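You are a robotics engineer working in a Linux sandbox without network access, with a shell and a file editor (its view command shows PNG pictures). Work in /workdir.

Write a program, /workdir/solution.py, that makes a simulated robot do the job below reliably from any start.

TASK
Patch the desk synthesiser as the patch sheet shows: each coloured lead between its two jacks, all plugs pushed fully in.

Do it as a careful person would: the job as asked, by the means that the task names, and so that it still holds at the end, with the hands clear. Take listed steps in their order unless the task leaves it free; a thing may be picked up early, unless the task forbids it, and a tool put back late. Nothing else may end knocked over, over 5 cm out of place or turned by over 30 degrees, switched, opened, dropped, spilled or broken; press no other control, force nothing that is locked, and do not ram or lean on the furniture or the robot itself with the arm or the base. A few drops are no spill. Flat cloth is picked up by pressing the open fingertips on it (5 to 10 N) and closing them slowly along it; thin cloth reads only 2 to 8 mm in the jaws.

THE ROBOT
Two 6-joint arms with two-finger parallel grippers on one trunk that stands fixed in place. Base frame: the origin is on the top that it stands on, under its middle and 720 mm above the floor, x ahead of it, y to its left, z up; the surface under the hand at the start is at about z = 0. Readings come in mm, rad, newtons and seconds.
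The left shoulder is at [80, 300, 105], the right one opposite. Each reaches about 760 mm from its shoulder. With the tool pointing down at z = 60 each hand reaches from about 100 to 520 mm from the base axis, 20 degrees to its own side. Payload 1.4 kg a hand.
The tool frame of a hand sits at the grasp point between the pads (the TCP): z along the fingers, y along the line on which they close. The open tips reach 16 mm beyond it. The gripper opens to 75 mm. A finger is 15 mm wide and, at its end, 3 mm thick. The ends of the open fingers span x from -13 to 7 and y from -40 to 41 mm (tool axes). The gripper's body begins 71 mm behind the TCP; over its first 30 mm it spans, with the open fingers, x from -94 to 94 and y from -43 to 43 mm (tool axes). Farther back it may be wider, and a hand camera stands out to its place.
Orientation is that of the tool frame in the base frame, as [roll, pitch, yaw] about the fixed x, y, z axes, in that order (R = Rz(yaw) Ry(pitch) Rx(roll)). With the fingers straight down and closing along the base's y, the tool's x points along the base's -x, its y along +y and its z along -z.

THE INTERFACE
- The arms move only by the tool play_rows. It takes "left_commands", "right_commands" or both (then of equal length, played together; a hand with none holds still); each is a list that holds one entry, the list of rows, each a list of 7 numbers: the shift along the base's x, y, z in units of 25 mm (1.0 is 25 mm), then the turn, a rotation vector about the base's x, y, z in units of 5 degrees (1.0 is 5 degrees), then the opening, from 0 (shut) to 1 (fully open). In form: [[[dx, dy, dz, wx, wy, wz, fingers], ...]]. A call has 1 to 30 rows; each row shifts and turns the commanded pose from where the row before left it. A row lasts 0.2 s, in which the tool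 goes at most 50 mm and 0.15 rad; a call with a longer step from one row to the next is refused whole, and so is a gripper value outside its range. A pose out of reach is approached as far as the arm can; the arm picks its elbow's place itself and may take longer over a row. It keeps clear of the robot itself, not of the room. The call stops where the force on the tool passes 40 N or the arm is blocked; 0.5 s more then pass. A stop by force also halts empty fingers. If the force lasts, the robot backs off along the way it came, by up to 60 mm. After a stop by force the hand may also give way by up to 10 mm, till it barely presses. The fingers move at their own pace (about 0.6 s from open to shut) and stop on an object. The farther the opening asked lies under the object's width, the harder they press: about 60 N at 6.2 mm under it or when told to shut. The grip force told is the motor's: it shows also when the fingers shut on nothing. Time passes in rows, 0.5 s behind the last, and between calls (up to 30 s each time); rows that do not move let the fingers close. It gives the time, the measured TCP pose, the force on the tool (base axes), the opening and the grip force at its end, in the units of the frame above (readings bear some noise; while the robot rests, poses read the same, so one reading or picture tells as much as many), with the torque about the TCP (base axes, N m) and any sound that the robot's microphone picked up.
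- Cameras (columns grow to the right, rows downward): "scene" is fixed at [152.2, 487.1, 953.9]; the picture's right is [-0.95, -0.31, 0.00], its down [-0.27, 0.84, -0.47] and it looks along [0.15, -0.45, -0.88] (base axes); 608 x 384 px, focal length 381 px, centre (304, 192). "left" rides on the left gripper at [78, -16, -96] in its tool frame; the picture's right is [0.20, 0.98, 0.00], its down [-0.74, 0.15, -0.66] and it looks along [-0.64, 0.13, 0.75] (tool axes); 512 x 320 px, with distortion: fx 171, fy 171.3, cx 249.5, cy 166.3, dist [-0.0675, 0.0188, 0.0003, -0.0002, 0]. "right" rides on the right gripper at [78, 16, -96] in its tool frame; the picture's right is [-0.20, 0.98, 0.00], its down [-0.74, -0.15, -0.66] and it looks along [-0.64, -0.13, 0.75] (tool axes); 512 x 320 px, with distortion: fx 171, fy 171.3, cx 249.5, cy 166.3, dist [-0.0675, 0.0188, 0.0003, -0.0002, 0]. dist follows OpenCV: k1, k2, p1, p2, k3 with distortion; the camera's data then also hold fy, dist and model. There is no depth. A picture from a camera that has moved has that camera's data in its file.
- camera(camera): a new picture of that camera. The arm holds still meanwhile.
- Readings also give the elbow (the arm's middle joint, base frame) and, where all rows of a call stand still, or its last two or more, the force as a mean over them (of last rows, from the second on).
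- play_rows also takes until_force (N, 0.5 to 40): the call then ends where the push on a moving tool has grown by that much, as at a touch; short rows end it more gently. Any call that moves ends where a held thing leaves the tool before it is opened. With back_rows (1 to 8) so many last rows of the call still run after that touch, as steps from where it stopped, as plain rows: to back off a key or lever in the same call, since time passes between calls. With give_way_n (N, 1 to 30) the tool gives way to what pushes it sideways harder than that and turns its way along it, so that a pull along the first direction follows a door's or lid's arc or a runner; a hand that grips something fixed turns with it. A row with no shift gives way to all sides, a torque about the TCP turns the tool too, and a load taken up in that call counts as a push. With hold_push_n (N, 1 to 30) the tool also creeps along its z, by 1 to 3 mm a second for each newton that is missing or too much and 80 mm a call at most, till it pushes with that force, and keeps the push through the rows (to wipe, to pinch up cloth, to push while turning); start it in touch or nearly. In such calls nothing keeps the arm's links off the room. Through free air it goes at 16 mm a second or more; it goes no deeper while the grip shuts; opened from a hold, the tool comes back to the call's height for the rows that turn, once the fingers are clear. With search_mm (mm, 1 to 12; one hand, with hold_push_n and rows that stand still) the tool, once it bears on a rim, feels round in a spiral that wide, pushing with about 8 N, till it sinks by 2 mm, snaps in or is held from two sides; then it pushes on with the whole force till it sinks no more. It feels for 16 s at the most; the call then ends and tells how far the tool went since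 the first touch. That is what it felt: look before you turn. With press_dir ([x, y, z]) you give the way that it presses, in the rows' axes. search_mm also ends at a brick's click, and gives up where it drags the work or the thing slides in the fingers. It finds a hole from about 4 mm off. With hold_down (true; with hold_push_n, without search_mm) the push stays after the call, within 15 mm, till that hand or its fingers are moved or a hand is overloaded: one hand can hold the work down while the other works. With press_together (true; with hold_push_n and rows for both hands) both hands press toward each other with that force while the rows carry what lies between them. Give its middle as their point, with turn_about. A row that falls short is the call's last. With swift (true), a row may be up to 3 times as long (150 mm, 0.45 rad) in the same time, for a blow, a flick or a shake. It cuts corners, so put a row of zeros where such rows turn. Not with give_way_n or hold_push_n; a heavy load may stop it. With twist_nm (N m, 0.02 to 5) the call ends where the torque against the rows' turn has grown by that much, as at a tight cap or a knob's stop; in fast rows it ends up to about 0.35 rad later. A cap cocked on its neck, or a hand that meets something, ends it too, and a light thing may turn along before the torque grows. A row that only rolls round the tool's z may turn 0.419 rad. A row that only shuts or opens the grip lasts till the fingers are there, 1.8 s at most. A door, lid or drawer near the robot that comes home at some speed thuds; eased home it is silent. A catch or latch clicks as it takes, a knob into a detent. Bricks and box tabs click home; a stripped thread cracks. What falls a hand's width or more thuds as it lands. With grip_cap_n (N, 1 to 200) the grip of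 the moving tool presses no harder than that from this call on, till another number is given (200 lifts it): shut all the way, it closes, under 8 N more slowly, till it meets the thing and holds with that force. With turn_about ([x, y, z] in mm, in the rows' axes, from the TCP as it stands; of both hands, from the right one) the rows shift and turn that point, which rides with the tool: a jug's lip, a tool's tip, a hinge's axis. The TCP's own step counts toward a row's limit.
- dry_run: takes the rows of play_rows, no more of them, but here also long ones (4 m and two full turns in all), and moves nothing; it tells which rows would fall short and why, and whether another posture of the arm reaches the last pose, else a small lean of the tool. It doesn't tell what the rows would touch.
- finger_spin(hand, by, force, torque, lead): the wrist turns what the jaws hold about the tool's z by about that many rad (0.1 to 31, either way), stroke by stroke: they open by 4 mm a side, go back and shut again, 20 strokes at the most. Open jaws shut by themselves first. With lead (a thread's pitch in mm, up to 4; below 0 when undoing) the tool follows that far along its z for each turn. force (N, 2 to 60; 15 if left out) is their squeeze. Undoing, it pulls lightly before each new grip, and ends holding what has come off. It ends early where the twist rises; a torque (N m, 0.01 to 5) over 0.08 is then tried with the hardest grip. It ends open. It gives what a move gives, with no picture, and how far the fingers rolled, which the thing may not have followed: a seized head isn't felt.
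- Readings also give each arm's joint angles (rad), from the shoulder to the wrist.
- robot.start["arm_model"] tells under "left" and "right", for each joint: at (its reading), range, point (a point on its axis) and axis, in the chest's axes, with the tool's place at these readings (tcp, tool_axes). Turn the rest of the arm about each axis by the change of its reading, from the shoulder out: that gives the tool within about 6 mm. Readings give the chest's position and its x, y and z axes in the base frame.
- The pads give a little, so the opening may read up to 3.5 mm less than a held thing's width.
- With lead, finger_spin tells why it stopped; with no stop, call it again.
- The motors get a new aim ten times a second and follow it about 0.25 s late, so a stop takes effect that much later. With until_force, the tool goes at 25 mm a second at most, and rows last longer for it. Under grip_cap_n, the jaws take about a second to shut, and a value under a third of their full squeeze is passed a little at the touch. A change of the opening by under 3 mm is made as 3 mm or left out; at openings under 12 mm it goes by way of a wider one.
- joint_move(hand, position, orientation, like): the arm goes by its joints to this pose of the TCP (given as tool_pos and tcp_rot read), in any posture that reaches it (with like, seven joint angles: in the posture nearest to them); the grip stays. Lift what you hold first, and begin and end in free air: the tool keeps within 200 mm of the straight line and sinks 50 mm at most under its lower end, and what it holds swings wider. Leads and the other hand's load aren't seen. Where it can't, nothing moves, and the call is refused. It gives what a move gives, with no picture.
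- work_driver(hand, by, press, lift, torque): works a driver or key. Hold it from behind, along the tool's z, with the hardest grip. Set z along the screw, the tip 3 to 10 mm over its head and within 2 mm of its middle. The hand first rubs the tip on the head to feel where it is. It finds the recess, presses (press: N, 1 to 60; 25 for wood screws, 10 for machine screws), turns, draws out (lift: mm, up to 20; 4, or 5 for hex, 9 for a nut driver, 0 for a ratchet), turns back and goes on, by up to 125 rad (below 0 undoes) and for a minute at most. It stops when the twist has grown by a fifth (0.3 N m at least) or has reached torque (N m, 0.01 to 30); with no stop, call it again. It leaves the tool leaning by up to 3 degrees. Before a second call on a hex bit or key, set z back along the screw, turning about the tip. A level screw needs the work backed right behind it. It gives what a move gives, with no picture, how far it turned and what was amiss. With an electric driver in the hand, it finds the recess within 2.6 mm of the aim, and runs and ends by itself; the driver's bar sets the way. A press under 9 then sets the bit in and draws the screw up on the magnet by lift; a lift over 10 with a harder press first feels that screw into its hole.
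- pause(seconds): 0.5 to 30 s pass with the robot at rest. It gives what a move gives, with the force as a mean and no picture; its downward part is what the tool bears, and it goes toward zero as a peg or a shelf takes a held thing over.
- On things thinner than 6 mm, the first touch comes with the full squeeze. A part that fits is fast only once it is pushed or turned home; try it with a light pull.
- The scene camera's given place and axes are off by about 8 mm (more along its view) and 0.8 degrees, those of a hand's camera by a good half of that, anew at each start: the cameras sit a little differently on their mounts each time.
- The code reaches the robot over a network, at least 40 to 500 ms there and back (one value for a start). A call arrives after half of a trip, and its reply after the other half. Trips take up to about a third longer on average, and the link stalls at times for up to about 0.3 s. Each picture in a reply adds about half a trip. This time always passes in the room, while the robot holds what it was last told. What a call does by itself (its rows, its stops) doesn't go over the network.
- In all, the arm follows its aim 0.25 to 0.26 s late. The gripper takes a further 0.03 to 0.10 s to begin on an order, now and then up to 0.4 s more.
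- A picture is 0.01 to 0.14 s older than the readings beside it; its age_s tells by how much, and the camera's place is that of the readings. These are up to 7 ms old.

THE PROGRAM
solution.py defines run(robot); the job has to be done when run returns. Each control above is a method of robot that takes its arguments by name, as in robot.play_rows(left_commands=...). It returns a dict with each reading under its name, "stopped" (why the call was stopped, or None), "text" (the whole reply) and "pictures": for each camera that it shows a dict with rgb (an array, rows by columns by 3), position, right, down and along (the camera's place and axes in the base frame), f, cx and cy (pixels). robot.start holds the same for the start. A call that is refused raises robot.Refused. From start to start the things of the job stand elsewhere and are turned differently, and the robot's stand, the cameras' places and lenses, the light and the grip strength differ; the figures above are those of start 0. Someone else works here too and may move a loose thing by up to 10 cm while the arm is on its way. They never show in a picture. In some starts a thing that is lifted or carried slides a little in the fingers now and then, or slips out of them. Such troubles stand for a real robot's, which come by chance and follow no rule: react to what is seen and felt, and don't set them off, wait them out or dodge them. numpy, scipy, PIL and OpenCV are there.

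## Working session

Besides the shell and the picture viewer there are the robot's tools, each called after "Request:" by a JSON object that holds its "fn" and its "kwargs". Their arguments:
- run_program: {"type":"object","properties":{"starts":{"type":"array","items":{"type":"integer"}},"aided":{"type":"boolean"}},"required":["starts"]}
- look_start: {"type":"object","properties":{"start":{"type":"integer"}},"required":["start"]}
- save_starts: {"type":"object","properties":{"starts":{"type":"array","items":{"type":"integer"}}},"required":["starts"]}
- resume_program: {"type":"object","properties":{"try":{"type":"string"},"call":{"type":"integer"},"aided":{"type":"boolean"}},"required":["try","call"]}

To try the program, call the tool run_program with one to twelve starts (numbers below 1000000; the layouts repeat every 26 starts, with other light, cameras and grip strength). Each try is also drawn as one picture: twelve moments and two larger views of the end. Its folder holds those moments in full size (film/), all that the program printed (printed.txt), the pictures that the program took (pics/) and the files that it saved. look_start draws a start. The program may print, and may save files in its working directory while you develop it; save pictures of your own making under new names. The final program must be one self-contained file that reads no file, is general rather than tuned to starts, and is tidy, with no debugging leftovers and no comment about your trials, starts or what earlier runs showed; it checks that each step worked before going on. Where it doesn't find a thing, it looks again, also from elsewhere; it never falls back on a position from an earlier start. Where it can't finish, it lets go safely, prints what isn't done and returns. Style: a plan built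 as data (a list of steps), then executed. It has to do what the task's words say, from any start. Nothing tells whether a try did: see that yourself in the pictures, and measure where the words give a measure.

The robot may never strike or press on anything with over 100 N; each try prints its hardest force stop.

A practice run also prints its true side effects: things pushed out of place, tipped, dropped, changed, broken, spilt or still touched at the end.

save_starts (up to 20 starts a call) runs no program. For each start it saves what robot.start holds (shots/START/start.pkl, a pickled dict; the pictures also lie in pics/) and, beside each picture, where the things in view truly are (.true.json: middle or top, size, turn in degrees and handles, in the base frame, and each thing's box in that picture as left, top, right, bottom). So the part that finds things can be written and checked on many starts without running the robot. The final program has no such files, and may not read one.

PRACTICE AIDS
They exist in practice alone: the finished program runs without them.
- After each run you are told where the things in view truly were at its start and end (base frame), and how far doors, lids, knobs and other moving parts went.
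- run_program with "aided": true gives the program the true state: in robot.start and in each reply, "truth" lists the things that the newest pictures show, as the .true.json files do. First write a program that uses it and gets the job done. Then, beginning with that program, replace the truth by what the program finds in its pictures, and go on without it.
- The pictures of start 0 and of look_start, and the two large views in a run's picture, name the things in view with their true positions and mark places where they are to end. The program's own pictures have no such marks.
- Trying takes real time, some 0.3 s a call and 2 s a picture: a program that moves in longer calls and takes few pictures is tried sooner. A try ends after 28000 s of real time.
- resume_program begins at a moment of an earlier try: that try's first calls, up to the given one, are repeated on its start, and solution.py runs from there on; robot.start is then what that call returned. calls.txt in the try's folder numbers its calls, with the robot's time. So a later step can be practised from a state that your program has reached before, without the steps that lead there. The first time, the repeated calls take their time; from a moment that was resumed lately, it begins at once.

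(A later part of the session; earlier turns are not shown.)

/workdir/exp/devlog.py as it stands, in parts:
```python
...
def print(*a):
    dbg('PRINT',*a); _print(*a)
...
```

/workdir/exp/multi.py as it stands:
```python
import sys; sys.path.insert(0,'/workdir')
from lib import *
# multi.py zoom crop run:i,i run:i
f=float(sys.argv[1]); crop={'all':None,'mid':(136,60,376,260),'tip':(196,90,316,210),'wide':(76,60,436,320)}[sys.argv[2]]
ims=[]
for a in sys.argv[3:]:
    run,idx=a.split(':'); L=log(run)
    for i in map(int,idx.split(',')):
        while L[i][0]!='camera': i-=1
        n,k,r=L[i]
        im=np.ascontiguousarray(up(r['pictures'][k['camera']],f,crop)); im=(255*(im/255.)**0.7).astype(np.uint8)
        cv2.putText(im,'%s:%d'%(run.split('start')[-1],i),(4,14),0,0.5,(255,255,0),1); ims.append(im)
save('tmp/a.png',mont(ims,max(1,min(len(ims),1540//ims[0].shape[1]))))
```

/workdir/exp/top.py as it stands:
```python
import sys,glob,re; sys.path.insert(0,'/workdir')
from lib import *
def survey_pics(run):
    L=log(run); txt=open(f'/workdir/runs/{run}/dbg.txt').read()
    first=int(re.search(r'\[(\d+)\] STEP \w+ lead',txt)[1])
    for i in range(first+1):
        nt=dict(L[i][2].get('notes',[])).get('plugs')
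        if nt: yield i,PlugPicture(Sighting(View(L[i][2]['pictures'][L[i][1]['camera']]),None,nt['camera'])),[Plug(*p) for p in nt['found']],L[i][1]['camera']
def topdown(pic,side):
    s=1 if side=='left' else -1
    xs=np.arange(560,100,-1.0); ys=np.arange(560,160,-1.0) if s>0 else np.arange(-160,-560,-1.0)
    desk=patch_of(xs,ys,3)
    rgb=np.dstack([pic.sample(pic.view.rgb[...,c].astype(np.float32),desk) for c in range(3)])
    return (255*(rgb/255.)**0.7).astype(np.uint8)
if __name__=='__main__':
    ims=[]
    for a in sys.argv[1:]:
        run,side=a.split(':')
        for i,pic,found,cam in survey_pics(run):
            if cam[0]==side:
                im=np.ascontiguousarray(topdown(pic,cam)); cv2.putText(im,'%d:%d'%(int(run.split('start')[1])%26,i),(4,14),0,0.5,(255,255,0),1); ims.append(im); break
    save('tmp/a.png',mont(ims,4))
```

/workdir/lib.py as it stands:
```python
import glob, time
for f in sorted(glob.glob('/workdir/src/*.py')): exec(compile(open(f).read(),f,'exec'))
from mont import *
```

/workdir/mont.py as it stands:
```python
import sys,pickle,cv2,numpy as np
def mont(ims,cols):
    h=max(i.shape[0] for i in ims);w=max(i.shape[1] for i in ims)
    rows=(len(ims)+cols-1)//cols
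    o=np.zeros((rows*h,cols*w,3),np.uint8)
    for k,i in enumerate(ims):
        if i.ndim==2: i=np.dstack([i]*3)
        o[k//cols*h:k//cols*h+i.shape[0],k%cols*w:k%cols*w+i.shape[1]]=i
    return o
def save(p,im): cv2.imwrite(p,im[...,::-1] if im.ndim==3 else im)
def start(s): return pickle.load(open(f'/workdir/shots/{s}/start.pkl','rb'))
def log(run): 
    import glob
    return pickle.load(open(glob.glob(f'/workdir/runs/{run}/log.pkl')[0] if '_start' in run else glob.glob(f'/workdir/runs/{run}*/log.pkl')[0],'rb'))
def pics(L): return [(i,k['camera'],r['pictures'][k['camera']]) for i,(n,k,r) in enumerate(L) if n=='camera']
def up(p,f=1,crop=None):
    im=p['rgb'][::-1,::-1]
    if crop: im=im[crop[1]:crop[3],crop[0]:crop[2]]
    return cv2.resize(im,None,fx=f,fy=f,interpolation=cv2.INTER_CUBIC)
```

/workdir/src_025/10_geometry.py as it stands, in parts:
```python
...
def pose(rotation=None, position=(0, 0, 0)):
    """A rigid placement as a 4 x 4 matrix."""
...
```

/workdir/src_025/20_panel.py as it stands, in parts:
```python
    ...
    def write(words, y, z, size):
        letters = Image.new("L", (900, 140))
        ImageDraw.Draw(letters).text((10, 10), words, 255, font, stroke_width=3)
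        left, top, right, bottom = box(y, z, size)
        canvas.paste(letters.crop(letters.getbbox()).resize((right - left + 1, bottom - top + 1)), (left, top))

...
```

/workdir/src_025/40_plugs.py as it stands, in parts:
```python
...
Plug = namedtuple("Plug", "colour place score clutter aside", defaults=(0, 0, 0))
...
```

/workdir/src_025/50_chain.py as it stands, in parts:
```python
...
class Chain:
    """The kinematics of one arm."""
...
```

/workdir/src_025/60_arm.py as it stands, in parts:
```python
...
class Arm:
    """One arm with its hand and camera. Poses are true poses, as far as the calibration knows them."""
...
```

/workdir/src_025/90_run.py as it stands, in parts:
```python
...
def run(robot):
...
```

View /workdir/tmp/a.png

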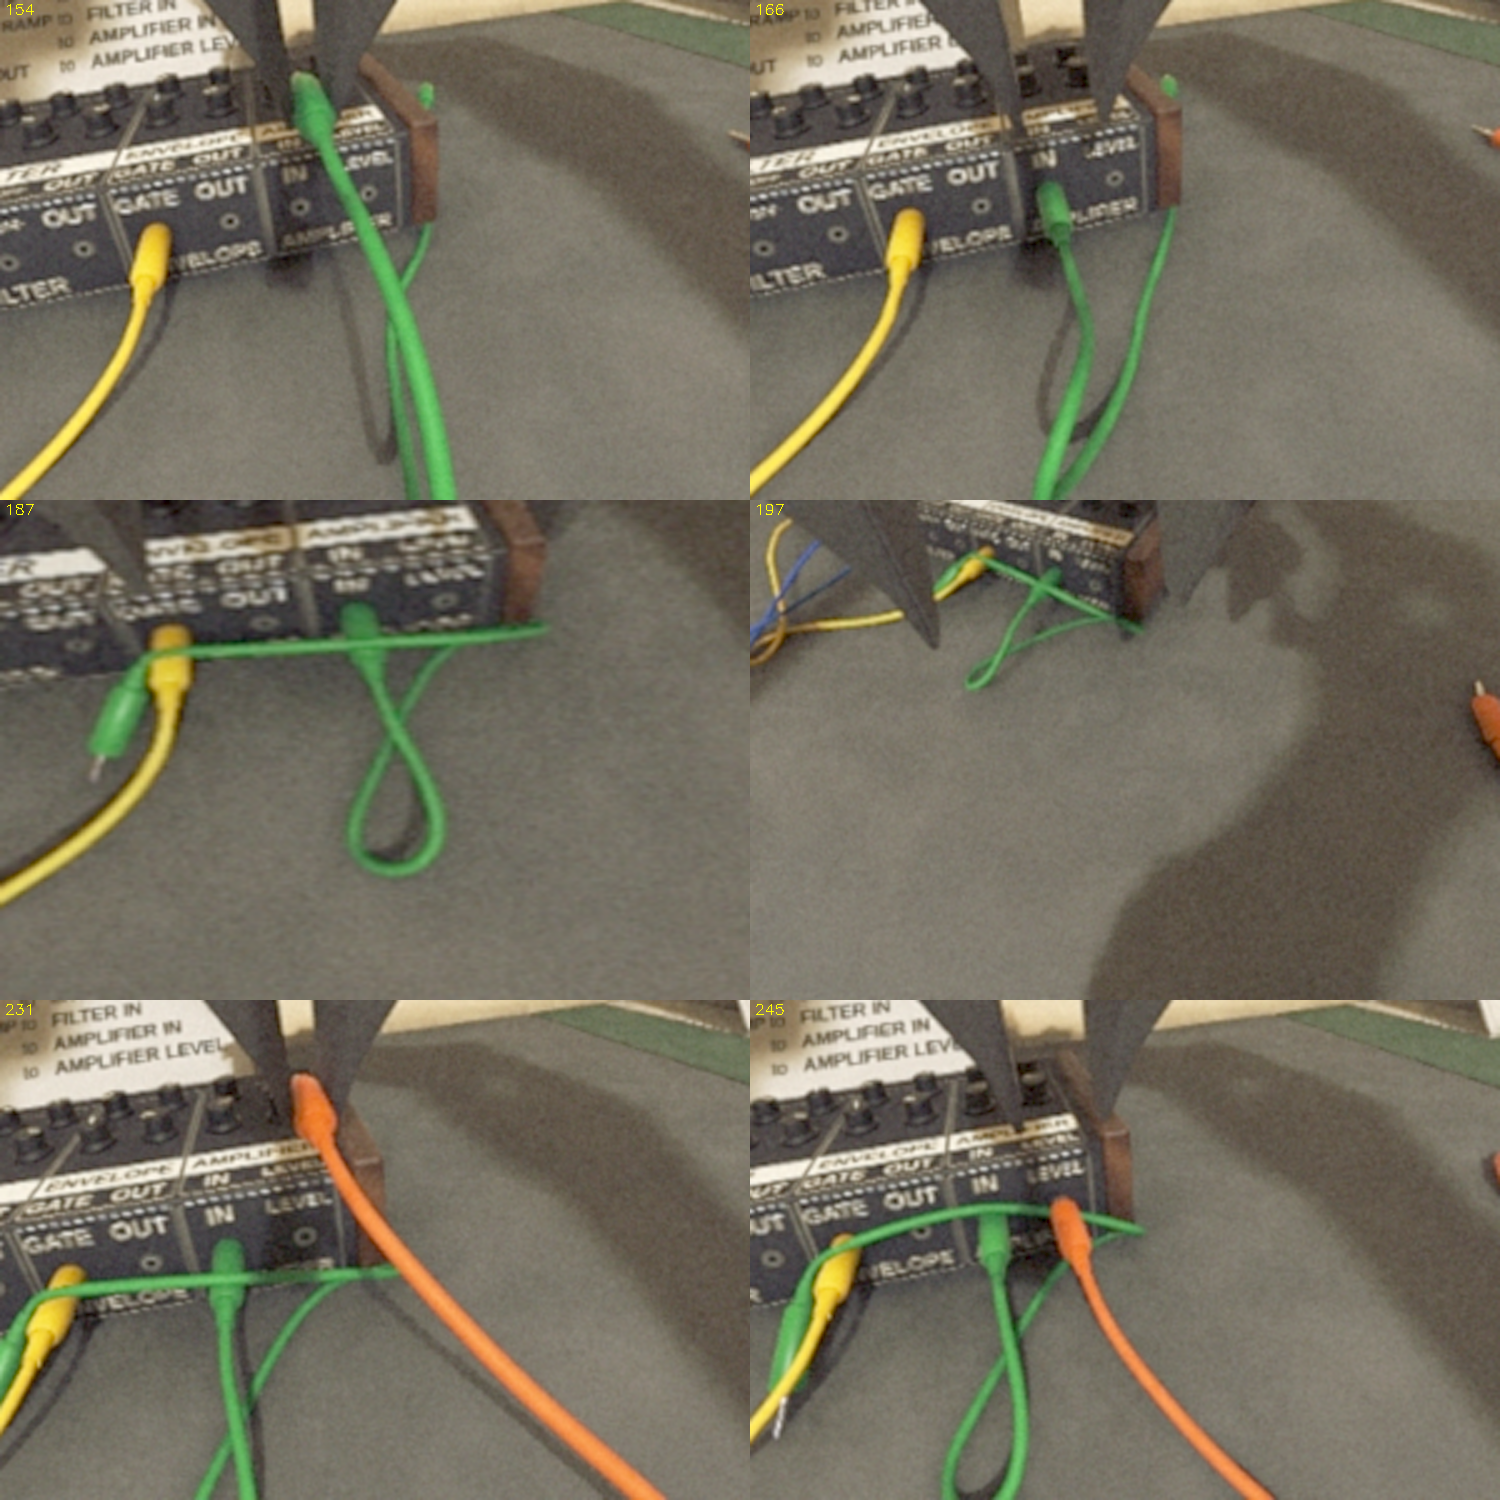

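```bash
cd /workdir; grep -l "fell short" runs/*/dbg.txt | while read f; do echo "== $f $(( $(echo $f | sed 's/.*start\([0-9]*\).*/\1/') % 26 ))"; grep -n "fell short" $f | head -3 | cut -c1-140; done; ls runs | grep -E "start(8|34|60|86|112)$"; grep -n "CASE_" src/20_panel.py | head
```

```text
== runs/017_start1/dbg.txt 1
93:[163] PRINT orange lead into ENVELOPE OUT: the right arm fell short of [ 339. -283.   66.]
95:[165] PRINT blue lead into OSCILLATOR RAMP: the right arm fell short of [ 341. -279.  105.]
105:[185] PRINT blue lead into OSCILLATOR RAMP: the left arm fell short of [341. -11.  42.]
== runs/017_start10/dbg.txt 10
46:[85] PRINT blue lead into OSCILLATOR RAMP: the left arm fell short of [311. 200.  40.]
48:[87] PRINT blue lead into OSCILLATOR RAMP: the left arm fell short of [321. 200. 105.]
89:[162] PRINT red lead into SEQUENCER PITCH: the left arm fell short of [229. 357. 140.]
== runs/017_start21/dbg.txt 21
122:[219] PRINT green lead into AMPLIFIER IN: the right arm fell short of [ 289. -211.   67.]
124:[221] PRINT green lead into FILTER OUT: the right arm fell short of [ 297. -217.  105.]
137:[240] PRINT green lead into FILTER OUT: the right arm fell short of [ 287. -204.  105.]
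== runs/017_start22/dbg.txt 22
244:[485] PRINT blue lead into FILTER IN: the right arm fell short of [ 452. -320.  140.]
468:[918] PRINT red lead into OSCILLATOR PITCH: the right arm fell short of [282. 159.  61.]
470:[920] PRINT red lead into OSCILLATOR PITCH: the right arm fell short of [283. 147. 105.]
== runs/017_start7/dbg.txt 7
58:[94] PRINT yellow lead into SEQUENCER GATE: the right arm fell short of [226. 246. 105.]
== runs/017_start9/dbg.txt 9
99:[191] PRINT green lead into AMPLIFIER IN: the right arm fell short of [ 281. -244.   42.]
101:[193] PRINT green lead into FILTER OUT: the right arm fell short of [ 296. -241.  105.]
160:[308] PRINT orange lead into ENVELOPE OUT: the right arm fell short of [ 284. -237.   66.]
== runs/018_start10/dbg.txt 10
254:[478] PRINT green lead into FILTER OUT: the right arm fell short of [303.  42.  63.]
== runs/018_start16/dbg.txt 16
219:[399] PRINT yellow lead into SEQUENCER GATE: the right arm fell short of [324. 127.  65.]
== runs/020_start10/dbg.txt 10
417:[860] PRINT green lead into FILTER OUT: the left arm fell short of [288.  74. 105.]
454:[934] PRINT green lead into AMPLIFIER IN: the left arm fell short of [199. 101.  24.]
464:[962] PRINT green lead into AMPLIFIER IN: the left arm fell short of [187. 102.  25.]
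== runs/020_start20/dbg.txt 20
150:[249] PRINT blue lead into OSCILLATOR RAMP: the left arm fell short of [260. 568.  71.]
== runs/020_start8/dbg.txt 8
111:[176] PRINT green lead into FILTER OUT: the right arm fell short of [312. -41. 105.]
119:[191] PRINT green lead into FILTER OUT: the right arm fell short of [ 167. -192.   26.]
280:[491] PRINT green lead into FILTER OUT: the right arm fell short of [ 260. -326.  105.]
== runs/021_start34/dbg.txt 8
207:[310] PRINT green lead into FILTER OUT: the right arm fell short of [348. -61. 105.]
214:[323] PRINT green lead into FILTER OUT: the right arm fell short of [ 260. -238.  105.]
== runs/021_start36/dbg.txt 10
71:[132] PRINT blue lead into FILTER IN: the left arm fell short of [301. 136.  40.]
154:[273] PRINT red lead into SEQUENCER PITCH: the left arm fell short of [368. 298.  40.]
175:[316] PRINT red lead into SEQUENCER PITCH: the left arm fell short of [371. 299.  40.]
== runs/021_start50/dbg.txt 24
140:[235] PRINT green lead into AMPLIFIER IN: the left arm fell short of [248.  13.  28.]
149:[256] PRINT green lead into AMPLIFIER IN: the left arm fell short of [269. 271.  28.]
== runs/021_start51/dbg.txt 25
78:[124] PRINT blue lead into OSCILLATOR RAMP: the left arm fell short of [329.  47. 105.]
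113:[186] PRINT blue lead into FILTER IN: the right arm fell short of [256.  26.  25.]
124:[212] PRINT blue lead into FILTER IN: the left arm fell short of [242. 198.  25.]
== runs/023_start71/dbg.txt 19
192:[315] PRINT orange lead into AMPLIFIER LEVEL: the right arm fell short of [ 236. -234.   25.]
208:[351] PRINT orange lead into AMPLIFIER LEVEL: the left arm fell short of [321. 605.  71.]
211:[353] PRINT orange lead into AMPLIFIER LEVEL: the left arm fell short of [321. 605.  71.]
== runs/025_start112/dbg.txt 8
104:[177] PRINT green lead into FILTER OUT: the right arm fell short of [312. -41. 105.]
== runs/025_start123/dbg.txt 19
166:[276] PRINT orange lead into AMPLIFIER LEVEL: the right arm fell short of [ 316. -253.  105.]
006_start8
020_start8
021_start34
022_start34
025_start112
5:CASE_HALF_WIDTH, CASE_DEPTH, CASE_HEIGHT = 212.0, 135.0, 72.0
```

```bash
cd /workdir; for r in $(ls runs | grep -E "start(8|34|60|86|112)$"); do echo "== $r"; grep -E "take green|PRINT|press \[15 16\]" runs/$r/dbg.txt | grep -A3 "take green" | head -12 | cut -c1-150; done; python3 exp/top.py 025_start112:r
```

```text
== 006_start8
== 020_start8
[143] take green [ 493.34 -297.59] -21.63 right (False, 28, 0, 0) 0.3 10
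[161] press [15 16] [17.19 -2.95  1.65] [-8.4 -1.2  0.6] snap
[168] take green [ 512.79 -248.99] -17.6 right (False, 21, 12, 0) 2.35 7
[176] PRINT green lead into FILTER OUT: the right arm fell short of [312. -41. 105.]
[191] PRINT green lead into FILTER OUT: the right arm fell short of [ 167. -192.   26.]
[197] take green [ 300.98 -153.85] -5.47 right (False, 28, 0, 0) 3.22 7
[200] PRINT green lead into FILTER OUT: the right arm was stopped: stopped in row 8 (right hand): the force on the tool passed its limit at 45 N (the 
[216] press [15 16] [27.49 -5.57  2.06] [-1.6 -1.3 -1.6] 
[269] press [15 16] [26.95 -5.2   2.23] [-3.7 -1.6 -3.9] 
--
[434] take green [ 248.72 -119.56] 163.44 right (True, 28, 0, 0) 9.8 None
[459] take green [ 358.46 -173.05] 173.55 right (True, 21, 0, 0) 11.32 None
== 021_start34
[147] take green [ 493.78 -298.16] -22.68 right (False, 28, 0, 0, 28.0) 0.3 10
[168] press [15 16] [26.45 -8.31  3.81] [-5.1 -1.  -2.5] 
[176] press [15 16] [19.05 -2.02  5.07] [-7.8 -0.8  0.5] 
[183] press [15 16] [25.29  2.27  9.52] [-7.6 -0.1  1.8] 
--
[211] take green [295.35   6.14] 72.03 right (False, 28, 0, 0, 28.0) 0.9 10
[231] press [15 16] [22.1  -6.83  7.17] [-7.8 -2.   1.2] 
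[239] press [15 16] [20.82  0.75  7.57] [-9.9 -2.   1.2] 
[246] press [15 16] [20.91  1.31  7.27] [-8.1 -0.4  2. ] 
--
[273] take green [ 357.67 -155.73] -12.98 right (False, 28, 0, 0, 28.0) -0.16 10
[289] press [15 16] [15.9  -2.97  1.03] [-7.8 -2.4  1.9] snap
== 022_start34
[157] take green [ 493.12 -297.89] -21.96 right (False, 28, 0, 0, 28.0) 0.31 10
[176] press [15 16] [20.51 -3.64  1.78] [-4.8 -1.2  0.2] snap
[183] take green [ 516.47 -250.06] -15.84 right (False, 28, 24, 0, 28.0) 1.7 7
[203] press [15 16] [ 2.39 -3.09 -1.23] [-11.1   0.1   1.5] 
[213] press [15 16] [17.09 -3.74  1.76] [-8.6 -2.1 -0.2] snap
[242] press [15 16] [16.91 -3.3   1.55] [-7.   0.1 -0.3] snap
== 025_start112
[145] take green [ 493.38 -295.96] -21.94 right (False, 28, 0, 0, 28.0) 0.31 10
[161] press [15 16] [22.81 -4.45  1.7 ] [-4.5 -0.9 -2.9] snap
[168] take green [ 517.38 -254.73] -18.71 right (False, 21, 12, 0, 28.0) 1.26 7
[177] PRINT green lead into FILTER OUT: the right arm fell short of [312. -41. 105.]
[197] take green [319.04 -52.36] 143.5 right (True, 28, 0, 0, 28.0) 7.21 None
[200] PRINT green lead into FILTER OUT: something is in the right fingers' way
[217] PRINT green lead into FILTER OUT: something is in the right fingers' way
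[239] press [15 16] [29.77 -5.94  2.53] [-1.9 -1.3 -3.6] 
--
[583] take green [ 319.48 -150.61] -178.53 right (True, 28, 0, 0, 28.0) 8.27 None
[598] PRINT green lead into FILTER OUT: no hand can take the green plug
[606] take green [ 319.3  -150.36] -178.54 right (True, 21, 0, 0, 28.0) 12.42 Nonegrep: runs/006_start8/dbg.txt: No such file or directory
```

View /workdir/tmp/a.png

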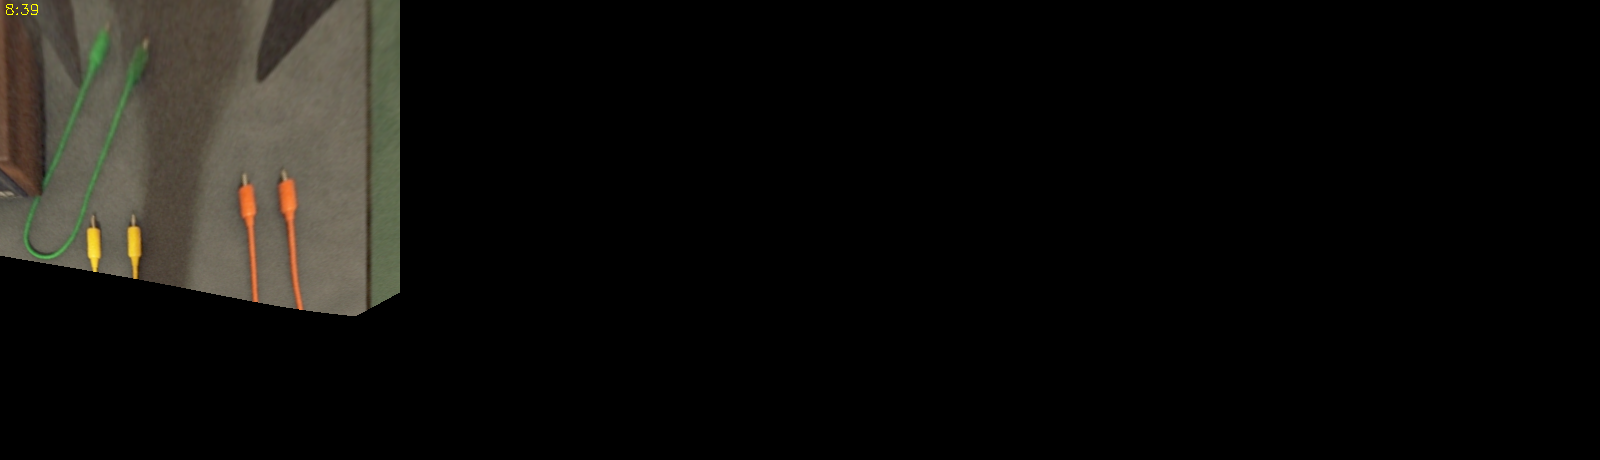

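```bash
cd /workdir; cat exp/layouts.py; cat lib.py; ls shots | head -40
```

```text
import sys; sys.path.insert(0,'/workdir')
from lib import *
import json,glob
def things(s):
    T={}
    for f in glob.glob(f'/workdir/shots/{s}/pics/*.true.json'):
        for t in json.load(open(f))['things']: T[(t['name'],tuple(t.get('centre',t.get('top',[0]))))]=t
    return list(T.values())
if __name__=='__main__':
  ims=[]
  col={'red':(255,0,0),'yellow':(200,200,0),'blue':(0,0,255),'green':(0,160,0),'orange':(255,128,0)}
  names=set()
  for s in range(26):
    im=np.full((230,380,3),255,np.uint8)
    P=lambda x,y:(int(190-y*.3),int(225-x*.3))
    for t in things(s):
        names.add(t['name'])
        c=t['centre'];n=t['name']
        if 'plug' in n:
            a=np.radians(t['yaw']+90);d=np.array([np.cos(a),np.sin(a)])*25
            cv2.line(im,P(*(c[:2]-d)),P(*(c[:2]+d*.5)),col[n.split()[0]],3)
        elif 'lead' in n: cv2.polylines(im,[np.array([P(*p[:2]) for p in t['corners']])],True,col[n.split()[0]],1)
        elif 'size' in t:
            a=np.radians(t['yaw']);u=np.array([np.cos(a),np.sin(a)])*t['size'][0]/2;v=np.array([-np.sin(a),np.cos(a)])*t['size'][1]/2
            cv2.polylines(im,[np.array([P(*(c[:2]+i*u+j*v)) for i,j in((1,1),(1,-1),(-1,-1),(-1,1))])],True,(0,0,0),1)
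        if s in(1,2) and 'sheet' in n: print(t)
    cv2.circle(im,P(80,300),10,(0,0,0));cv2.circle(im,P(80,-300),10,(0,0,0));cv2.putText(im,str(s),(5,220),0,.6,(0,0,0))
    ims.append(im)
  save('tmp/a.png',mont(ims,4)); print(names)
import glob, time
for f in sorted(glob.glob('/workdir/src/*.py')): exec(compile(open(f).read(),f,'exec'))
from mont import *
0
1
10
11
12
13
14
15
16
17
18
19
2
20
21
22
23
24
25
26
27
28
29
3
4
5
6
7
8
9
```

```bash
cd /workdir; python3 exp/layouts.py | tail -1 | cut -c1-300
```

```text
{'red plug', 'blue patch lead', 'desk synthesiser', 'red patch lead', 'green patch lead', 'green plug', 'orange patch lead', 'blue plug', 'orange plug', 'diffuser block', 'yellow patch lead', 'new capsule', 'yellow plug'}
```

View /workdir/tmp/a.png

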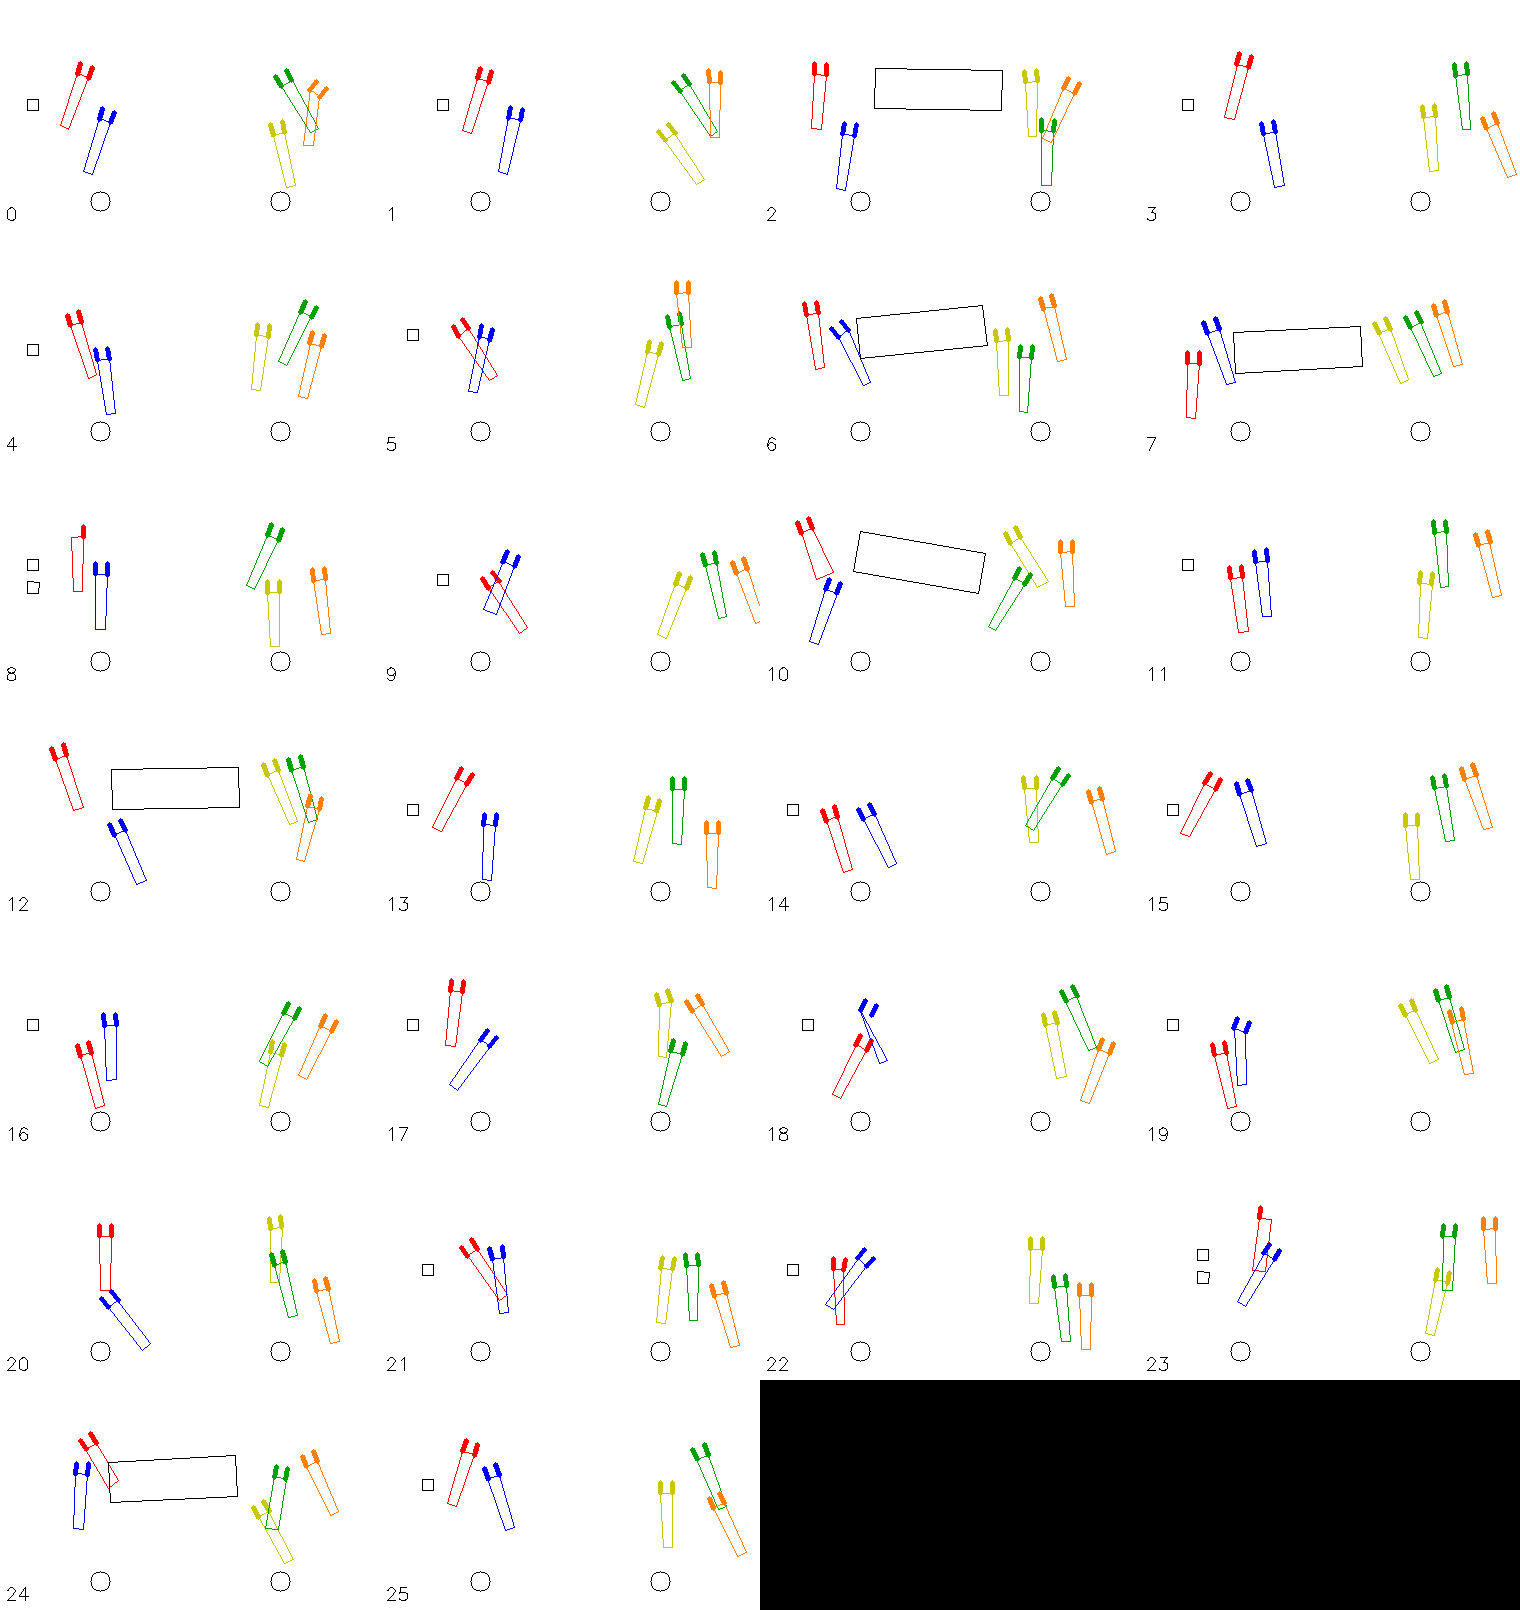

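```bash
cd /workdir; ls exp; grep -l -i "resume\|replay" exp/*.py; cat ed.py; sed -n 170,180p runs/025_start112/calls.txt | cut -c1-200
```

```text
aims.py
blocked.py
body.py
brief.py
cal1.py
cal2.py
cal3.py
col.py
cordt.py
dead.py
deep.py
det.py
devlog.py
downs.py
dragt.py
drift.py
dry.py
dry2.py
ev.py
ev1.py
evshow.py
far.py
feet.py
final.py
fing.py
first.sh
fitpanel.py
foc.py
fric.py
gather.py
head.py
hist.py
holds.py
holds2.py
holds3.py
holds4.py
holds5.py
holds6.py
holds7.py
hov.py
hyst.py
jacks.py
keys.py
kin.py
layouts.py
lead.py
leans.py
mkset.py
mount1.py
multi.py
off2.py
offline.py
oor.py
ov.py
ovl.py
plates.py
plugdim.py
pokes.py
pokes2.py
ps.py
push.py
reach.py
reg1.py
replay.py
rolls.py
rows.py
sh1.py
sh2.py
show.py
side.py
slid.py
stats.py
stiff.py
stuck.py
sub.py
sweeps.py
top.py
tr.py
track.py
under.py
exp/replay.py
def sub(path,old,new,count=1):
    s=open(path).read(); assert old in s,(path,old[:60]); open(path,'w').write(s.replace(old,new,count))
def between(path,start,end,new):
    s=open(path).read(); i=s.index(start); j=s.index(end,i) if end else len(s); open(path,'w').write(s[:i]+new+s[j:])
B,I,J,P,A,R='src/70_bench.py','src/75_insertion.py','src/80_job.py','src/40_plugs.py','src/60_arm.py','src/90_run.py'
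170 413.1 s camera
171 416.4 s play_rows
172 418.3 s play_rows
173 420.0 s play_rows
174 421.6 s play_rows
175 423.9 s play_rows
176 429.7 s play_rows
177 431.6 s play_rows
178 433.6 s play_rows
179 435.1 s play_rows
180 440.3 s play_rows
```

```bash
cd /workdir; cat exp/replay.py; cat exp/under.py | head -40; cat mont.py | head -30
```

```text
import sys; sys.path.insert(0,'/workdir')
from lib import *
np.set_printoptions(linewidth=200,suppress=True,precision=1)
class R: pass
def replay(r):
    L=log(r); rb=R(); rb.start=L[0][2]; A={s:Arm(rb,s) for s in ('left','right')}; Q={}; panel=None
    for i,h,p in pics(L):
        a=A[h]; a.take(L[i-1][2]); v=View(p); q=Q[i]=a.joints_at(v.told@inverse(a.told_mount),a.joints)
        for k,n in L[i][2].get('notes',[]):
            if k=='cal':
                a.fits.append((q,Fit(*n['fit'])))
                if panel is None: P=v.told@inverse(n['fit'][0]); panel=pose(about_z(heading_of(P[:3,0])),(*P[:2,3],0))
            if k=='tips':
                for sd in (1,-1): a.tips.append((v,fingertip(sd,n['opening']),find_fingertip(v,a.told_mount,sd,n['opening'])))
    panel,worst=calibrate(list(A.values()),panel)
    return L,A,panel,worst,{i:(View(p),A[h].true_pose(Q[i])@A[h].mount,[k for k,n in L[i][2].get('notes',[])]) for i,h,p in pics(L)}
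if __name__=='__main__':
  D={}
  for r in ('011_start9','011_start18','011_start24','010_start5'):
    t=time.time(); L,A,panel,worst,V=replay(r); print(r,twist_of(panel)*[1,1,1,57,57,57],'%.1f %.1fs'%(worst,time.time()-t)); D[r]=(panel,{i:(v.rgb,c,k) for i,(v,c,k) in V.items()})
    for i,(v,c,k) in V.items():
        if 'survey' in k:
            TR=[t for t in L[i][2]['truth'] if 'plug' in t['name']]
            print('  ',i,*[min(((p.place[:3,3]-t['centre'])[:2] for t in TR),key=np.linalg.norm) for p in find_plugs(v,c,HUES,c[:3,3]+[90,0,0],300) if p.score>.82])
  pickle.dump(D,open('tmp/cams.pkl','wb'))
import sys,glob,re; sys.path.insert(0,'/workdir')
from lib import *
def covering(pic,plug):
    st=pic.cord_of(plug)
    pts=np.array([plug.place[:3,3]]+[s.place[:3,3] for s in st]); 
    if len(pts)<2: return {},pts
    along=np.r_[0,np.cumsum(np.linalg.norm(np.diff(pts,axis=0),axis=1))]
    t=np.arange(0,along[-1],1.0)
    line=np.stack([np.interp(t,along,pts[:,0]),np.interp(t,along,pts[:,1]),np.interp(t,[12,28],[9,3])],-1)[None]
    own=pic.sample(pic.maps[plug.colour],line)
    return {c:float((pic.sample(m,line)*(1-own)).sum()) for c,m in pic.maps.items() if c!=plug.colour},line[0]
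if __name__=='__main__':
  seen=set(); ims=[]
  for d in sorted(g for a in sys.argv[1:] for g in glob.glob(f'/workdir/runs/{a}*')):
    run=d.split('/')[-1]; lay=int(run.split('start')[1])%26; L=log(run)
    first=int(re.search(r'\[(\d+)\] STEP \w+ lead',open(d+'/dbg.txt').read())[1])
    out=[]
    for i in range(first+1):
        nt=dict(L[i][2].get('notes',[])).get('plugs')
        if not nt: continue
        pic=PlugPicture(Sighting(View(L[i][2]['pictures'][L[i][1]['camera']]),None,nt['camera']))
        tot=Counter(); ln=Counter()
        for p in nt['found']:
            p=Plug(*p)
            if p.score<0.8: continue
            c,line=covering(pic,p); ln[p.colour[0]]+=len(line)
            for k,v in c.items(): tot[p.colour[0]+'<'+k[0]]+=v
        out.append('%d:'%i+' '.join('%s%.0f'%kv for kv in tot.items() if kv[1]>=1)+' ('+' '.join('%s%d'%kv for kv in ln.items())+')')
    print('%2d'%lay,run,' | '.join(out),flush=True)
import sys,pickle,cv2,numpy as np
def mont(ims,cols):
    h=max(i.shape[0] for i in ims);w=max(i.shape[1] for i in ims)
    rows=(len(ims)+cols-1)//cols
    o=np.zeros((rows*h,cols*w,3),np.uint8)
    for k,i in enumerate(ims):
        if i.ndim==2: i=np.dstack([i]*3)
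        o[k//cols*h:k//cols*h+i.shape[0],k%cols*w:k%cols*w+i.shape[1]]=i
    return o
def save(p,im): cv2.imwrite(p,im[...,::-1] if im.ndim==3 else im)
def start(s): return pickle.load(open(f'/workdir/shots/{s}/start.pkl','rb'))
def log(run): 
    import glob
    return pickle.load(open(glob.glob(f'/workdir/runs/{run}/log.pkl')[0] if '_start' in run else glob.glob(f'/workdir/runs/{run}*/log.pkl')[0],'rb'))
def pics(L): return [(i,k['camera'],r['pictures'][k['camera']]) for i,(n,k,r) in enumerate(L) if n=='camera']
def up(p,f=1,crop=None):
    im=p['rgb'][::-1,::-1]
    if crop: im=im[crop[1]:crop[3],crop[0]:crop[2]]
    return cv2.resize(im,None,fx=f,fy=f,interpolation=cv2.INTER_CUBIC)
```

```bash
cd /workdir; grep -B8 -A8 "fell short" runs/025_start123/dbg.txt | cut -c1-200; grep -B6 -A4 "fell short of \[329" runs/021_start51/dbg.txt | cut -c1-200; python3 exp/multi.py 1.5 all 025_start123:268,283,290 021_start51:118,130,134
```

```text
[256] cord held 1.4
[262] right sees o0.96/0.33-3(255,-144,74) o0.87/0.00+0(403,-392,-26)
[262] take orange [ 255.53 -144.82] 74.33 right (False, 28, 0, 0, 28.0) 3.11 11
[264] right sees o0.96/0.14+0(255,-144,74)
[267] touch -1.21 [-2.3 -0.8  7.5]
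[267] down [-0.87  0.25 -1.14] -1.21
[273] panel weak 0.32 5
[273] hold [ 8.87 -0.35] 0.9 11.2
[276] PRINT orange lead into AMPLIFIER LEVEL: the right arm fell short of [ 316. -253.  105.]
[276] STEP orange lead into AMPLIFIER LEVEL
[281] right sees o0.95/0.00+0(381,-378,-28)
[283] right sees o0.96/0.00+0(383,-374,-27) o0.96/0.02+0(328,-163,45)
[283] take orange [ 328.77 -163.71] 45.21 right (False, 28, 0, 0, 28.0) 0.07 11
[285] right sees o0.94/0.05+0(333,-161,44)
[288] touch -0.86 [-1.  -0.5  5.5]
[292] touch -0.63 [-1.4  0.5  2.8]
[292] down [ 2.34 -1.02 -0.58] -0.63
[117] aimed -3 [0. 0.] [-10.56   0.09  -3.38]
[118] aimed 0.5 [0. 0.] [-9.89  0.07 -3.22]
[119] aimed 1.5 [0. 0.] [-9.44 -0.1  -4.23]
[120] aimed 1.5 [0. 0.] [-8.99 -0.3  -4.12]
[121] PRINT blue lead into OSCILLATOR RAMP: the left arm was stopped: stopped in row 18 (left hand): the arm was blocked; the commanded pose is now the measured one
[121] STEP blue lead into OSCILLATOR RAMP
[124] PRINT blue lead into OSCILLATOR RAMP: the left arm fell short of [329.  47. 105.]
[124] STEP blue lead into OSCILLATOR RAMP
[126] seating 3 [ 7.93 -0.22] -0.53
[128] seating 3 [40.29 -2.91] 0.36
[130] seating 3 [ 6.28 -3.19] -0.43
```

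View /workdir/tmp/a.png

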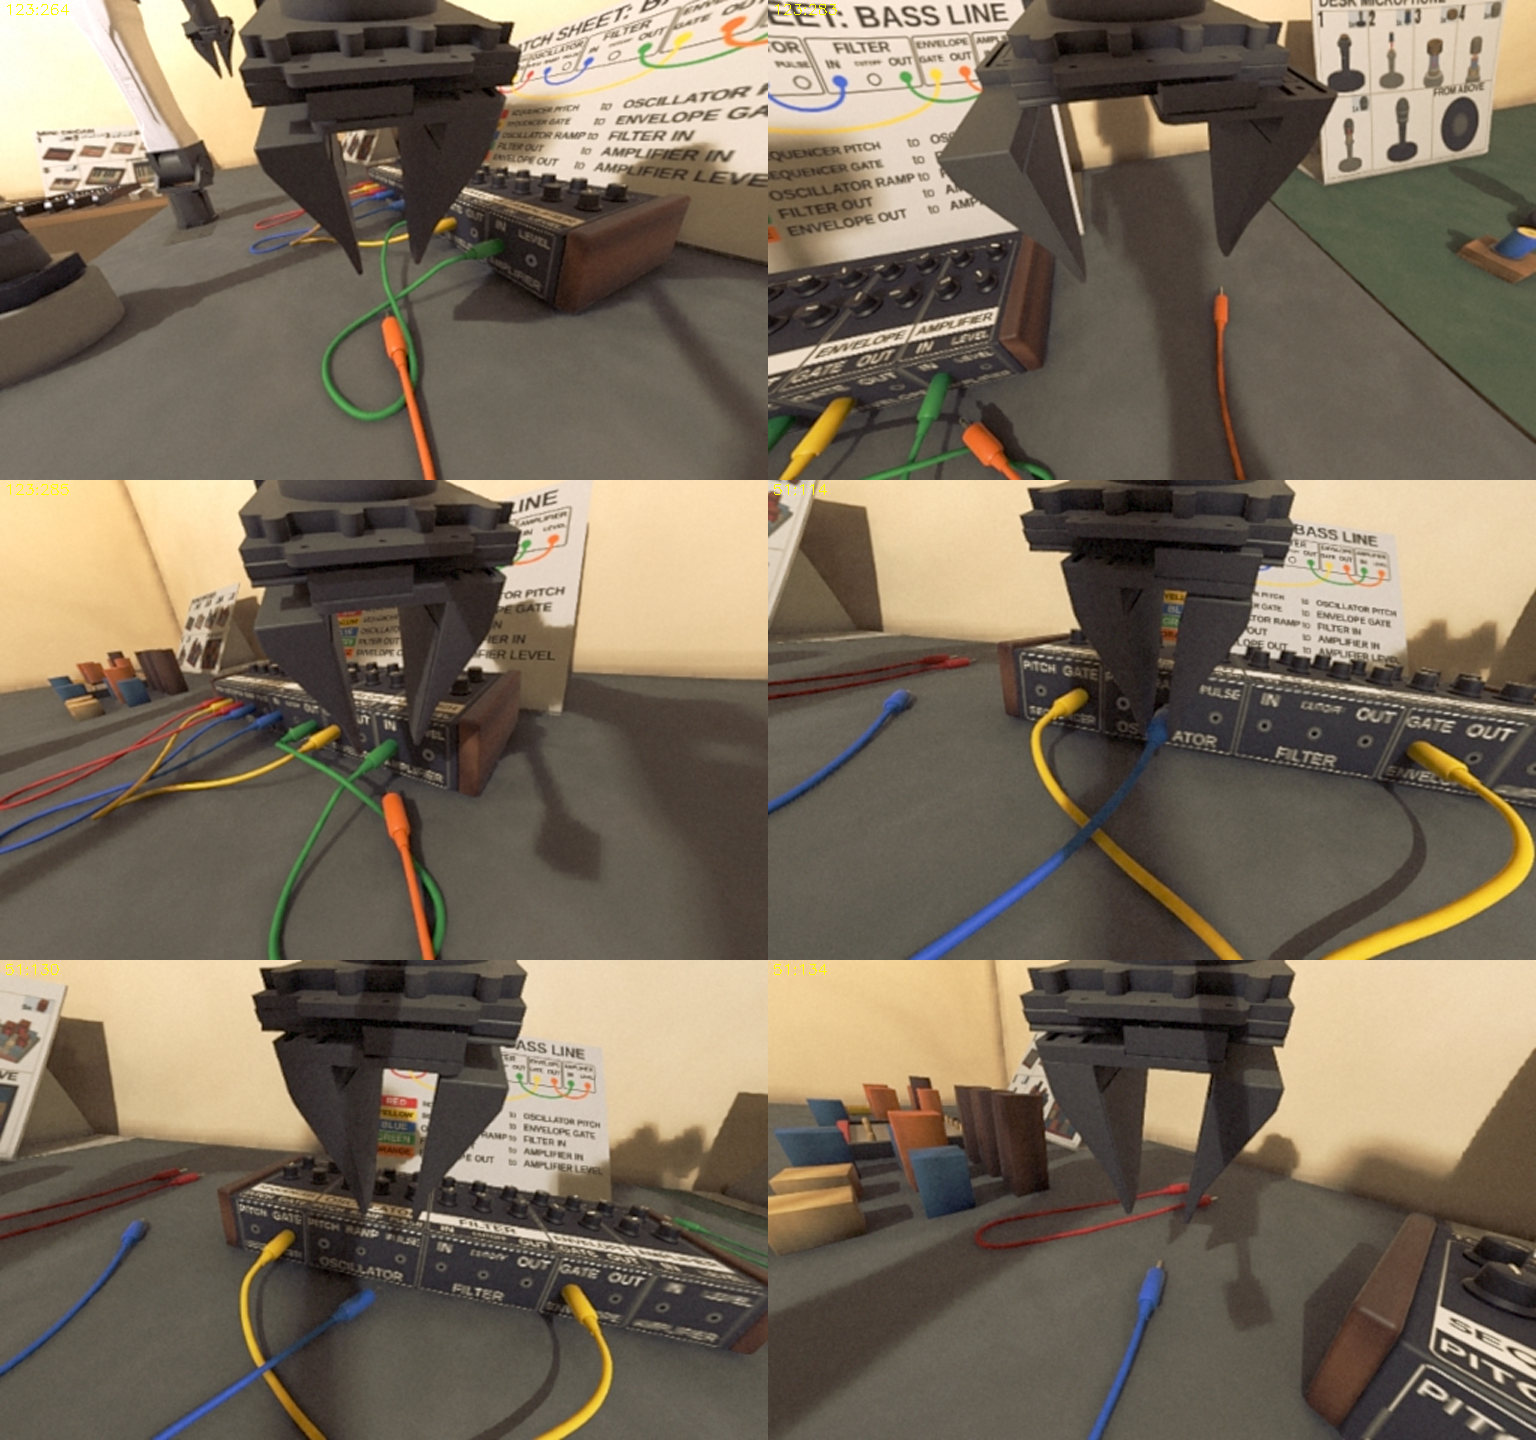

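```bash
cd /workdir; cat > exp/mkres.py <<'P'
# mkres.py RUN CALL SRCDIR : replays RUN offline up to CALL with its own program and stores the job's state
import sys,pickle,glob
run_,N,src=sys.argv[1],int(sys.argv[2]),sys.argv[3]
for f in sorted(glob.glob(f'/workdir/{src}/*.py')): exec(compile(open(f).read(),f,'exec'))
def dbg(*a): pass
def note(*a,**k): pass
L=pickle.load(open(f'/workdir/runs/{run_}/log.pkl','rb'))
class End(BaseException): pass
class Fake:
    Refused=ValueError
    def __init__(s): s.start=L[0][2]; s.i=0
    def __getattr__(s,name):
        def f(**k):
            s.i+=1
            if s.i>N: raise End
            n,k0,r=L[s.i]; assert n==name,(s.i,n,name)
            if n=='play_rows':
                a,b=np.array(list(k.values())[0]),np.array(list(k0.values())[0]); assert a.shape==b.shape and abs(a-b).max()<0.02,(s.i,)
            return r
        return f
J0=Job
class Job(J0):
    def __init__(s,r):
        global job; super().__init__(r); job=s
try: run(Fake())
except End: pass
st=dict(start={k:L[0][2][k] for k in L[0][2] if k not in('pictures','truth')},
  arms=[{k:v for k,v in vars(a).items() if k not in('robot','chain','tips','fits')} for a in job.arms],
  job={k:v for k,v in vars(job).items() if k in('panel','sheet','patch','seated','poked','firm','home')},
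  loose=[tuple(p) for p in job.loose],busy=job.arms.index(job.busy))
open(f'/workdir/tmp/state_{run_}_{N}.pkl','wb').write(pickle.dumps(st)); print('ok',st['job']['seated'],st['job']['home'])
P
cat > exp/mkres2.py <<'P'
# mkres2.py STATEFILE [extra.py] : writes exp/resumed.py
import sys,base64
b=base64.b64encode(open(sys.argv[1],'rb').read())
extra=open(sys.argv[2]).read() if len(sys.argv)>2 else ''
open('/workdir/exp/resumed.py','w').write(f'''
import base64,pickle
_ST=pickle.loads(base64.b64decode({b!r}))
_Job=Job
def _arm_init(s,robot,side):
    st=_ST['start']; s.robot=robot
    s.chain=Chain(st["arm_model"][side], pose(np.array(st["chest axes"]).T, st["chest position"]))
    vars(s).update(_ST['arms'][side=='right']); s.tips,s.fits=[],[]
Arm.__init__=_arm_init
def preparing_plan(job):
    vars(job).update(_ST['job']); job.loose=[Plug(*p) for p in _ST['loose']]; job.busy=job.arms[_ST['busy']]
    return []
{extra}
''')
P
(time python3 exp/mkres.py 025_start112 166 src_025) 2>&1 | tail -5 & (python3 exp/mkres.py 025_start112 140 src_025) 2>&1 | tail -3; wait
```

```text
ok {8: 'yellow', 1: 'yellow', 3: 'blue', 5: 'blue'} {8: np.float64(0.6478500366210938), 1: np.float64(0.8082122802734375), 3: np.float64(0.0732421875), 5: np.float64(0.402374267578125)}
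ok {8: 'yellow', 1: 'yellow', 3: 'blue', 5: 'blue', 10: 'green'} {8: np.float64(0.6478500366210938), 1: np.float64(0.8082122802734375), 3: np.float64(0.0732421875), 5: np.float64(0.402374267578125), 10: np.float64(1.0171051025390625)}

real	1m19.807s
user	1m17.955s
sys	0m0.345s
```

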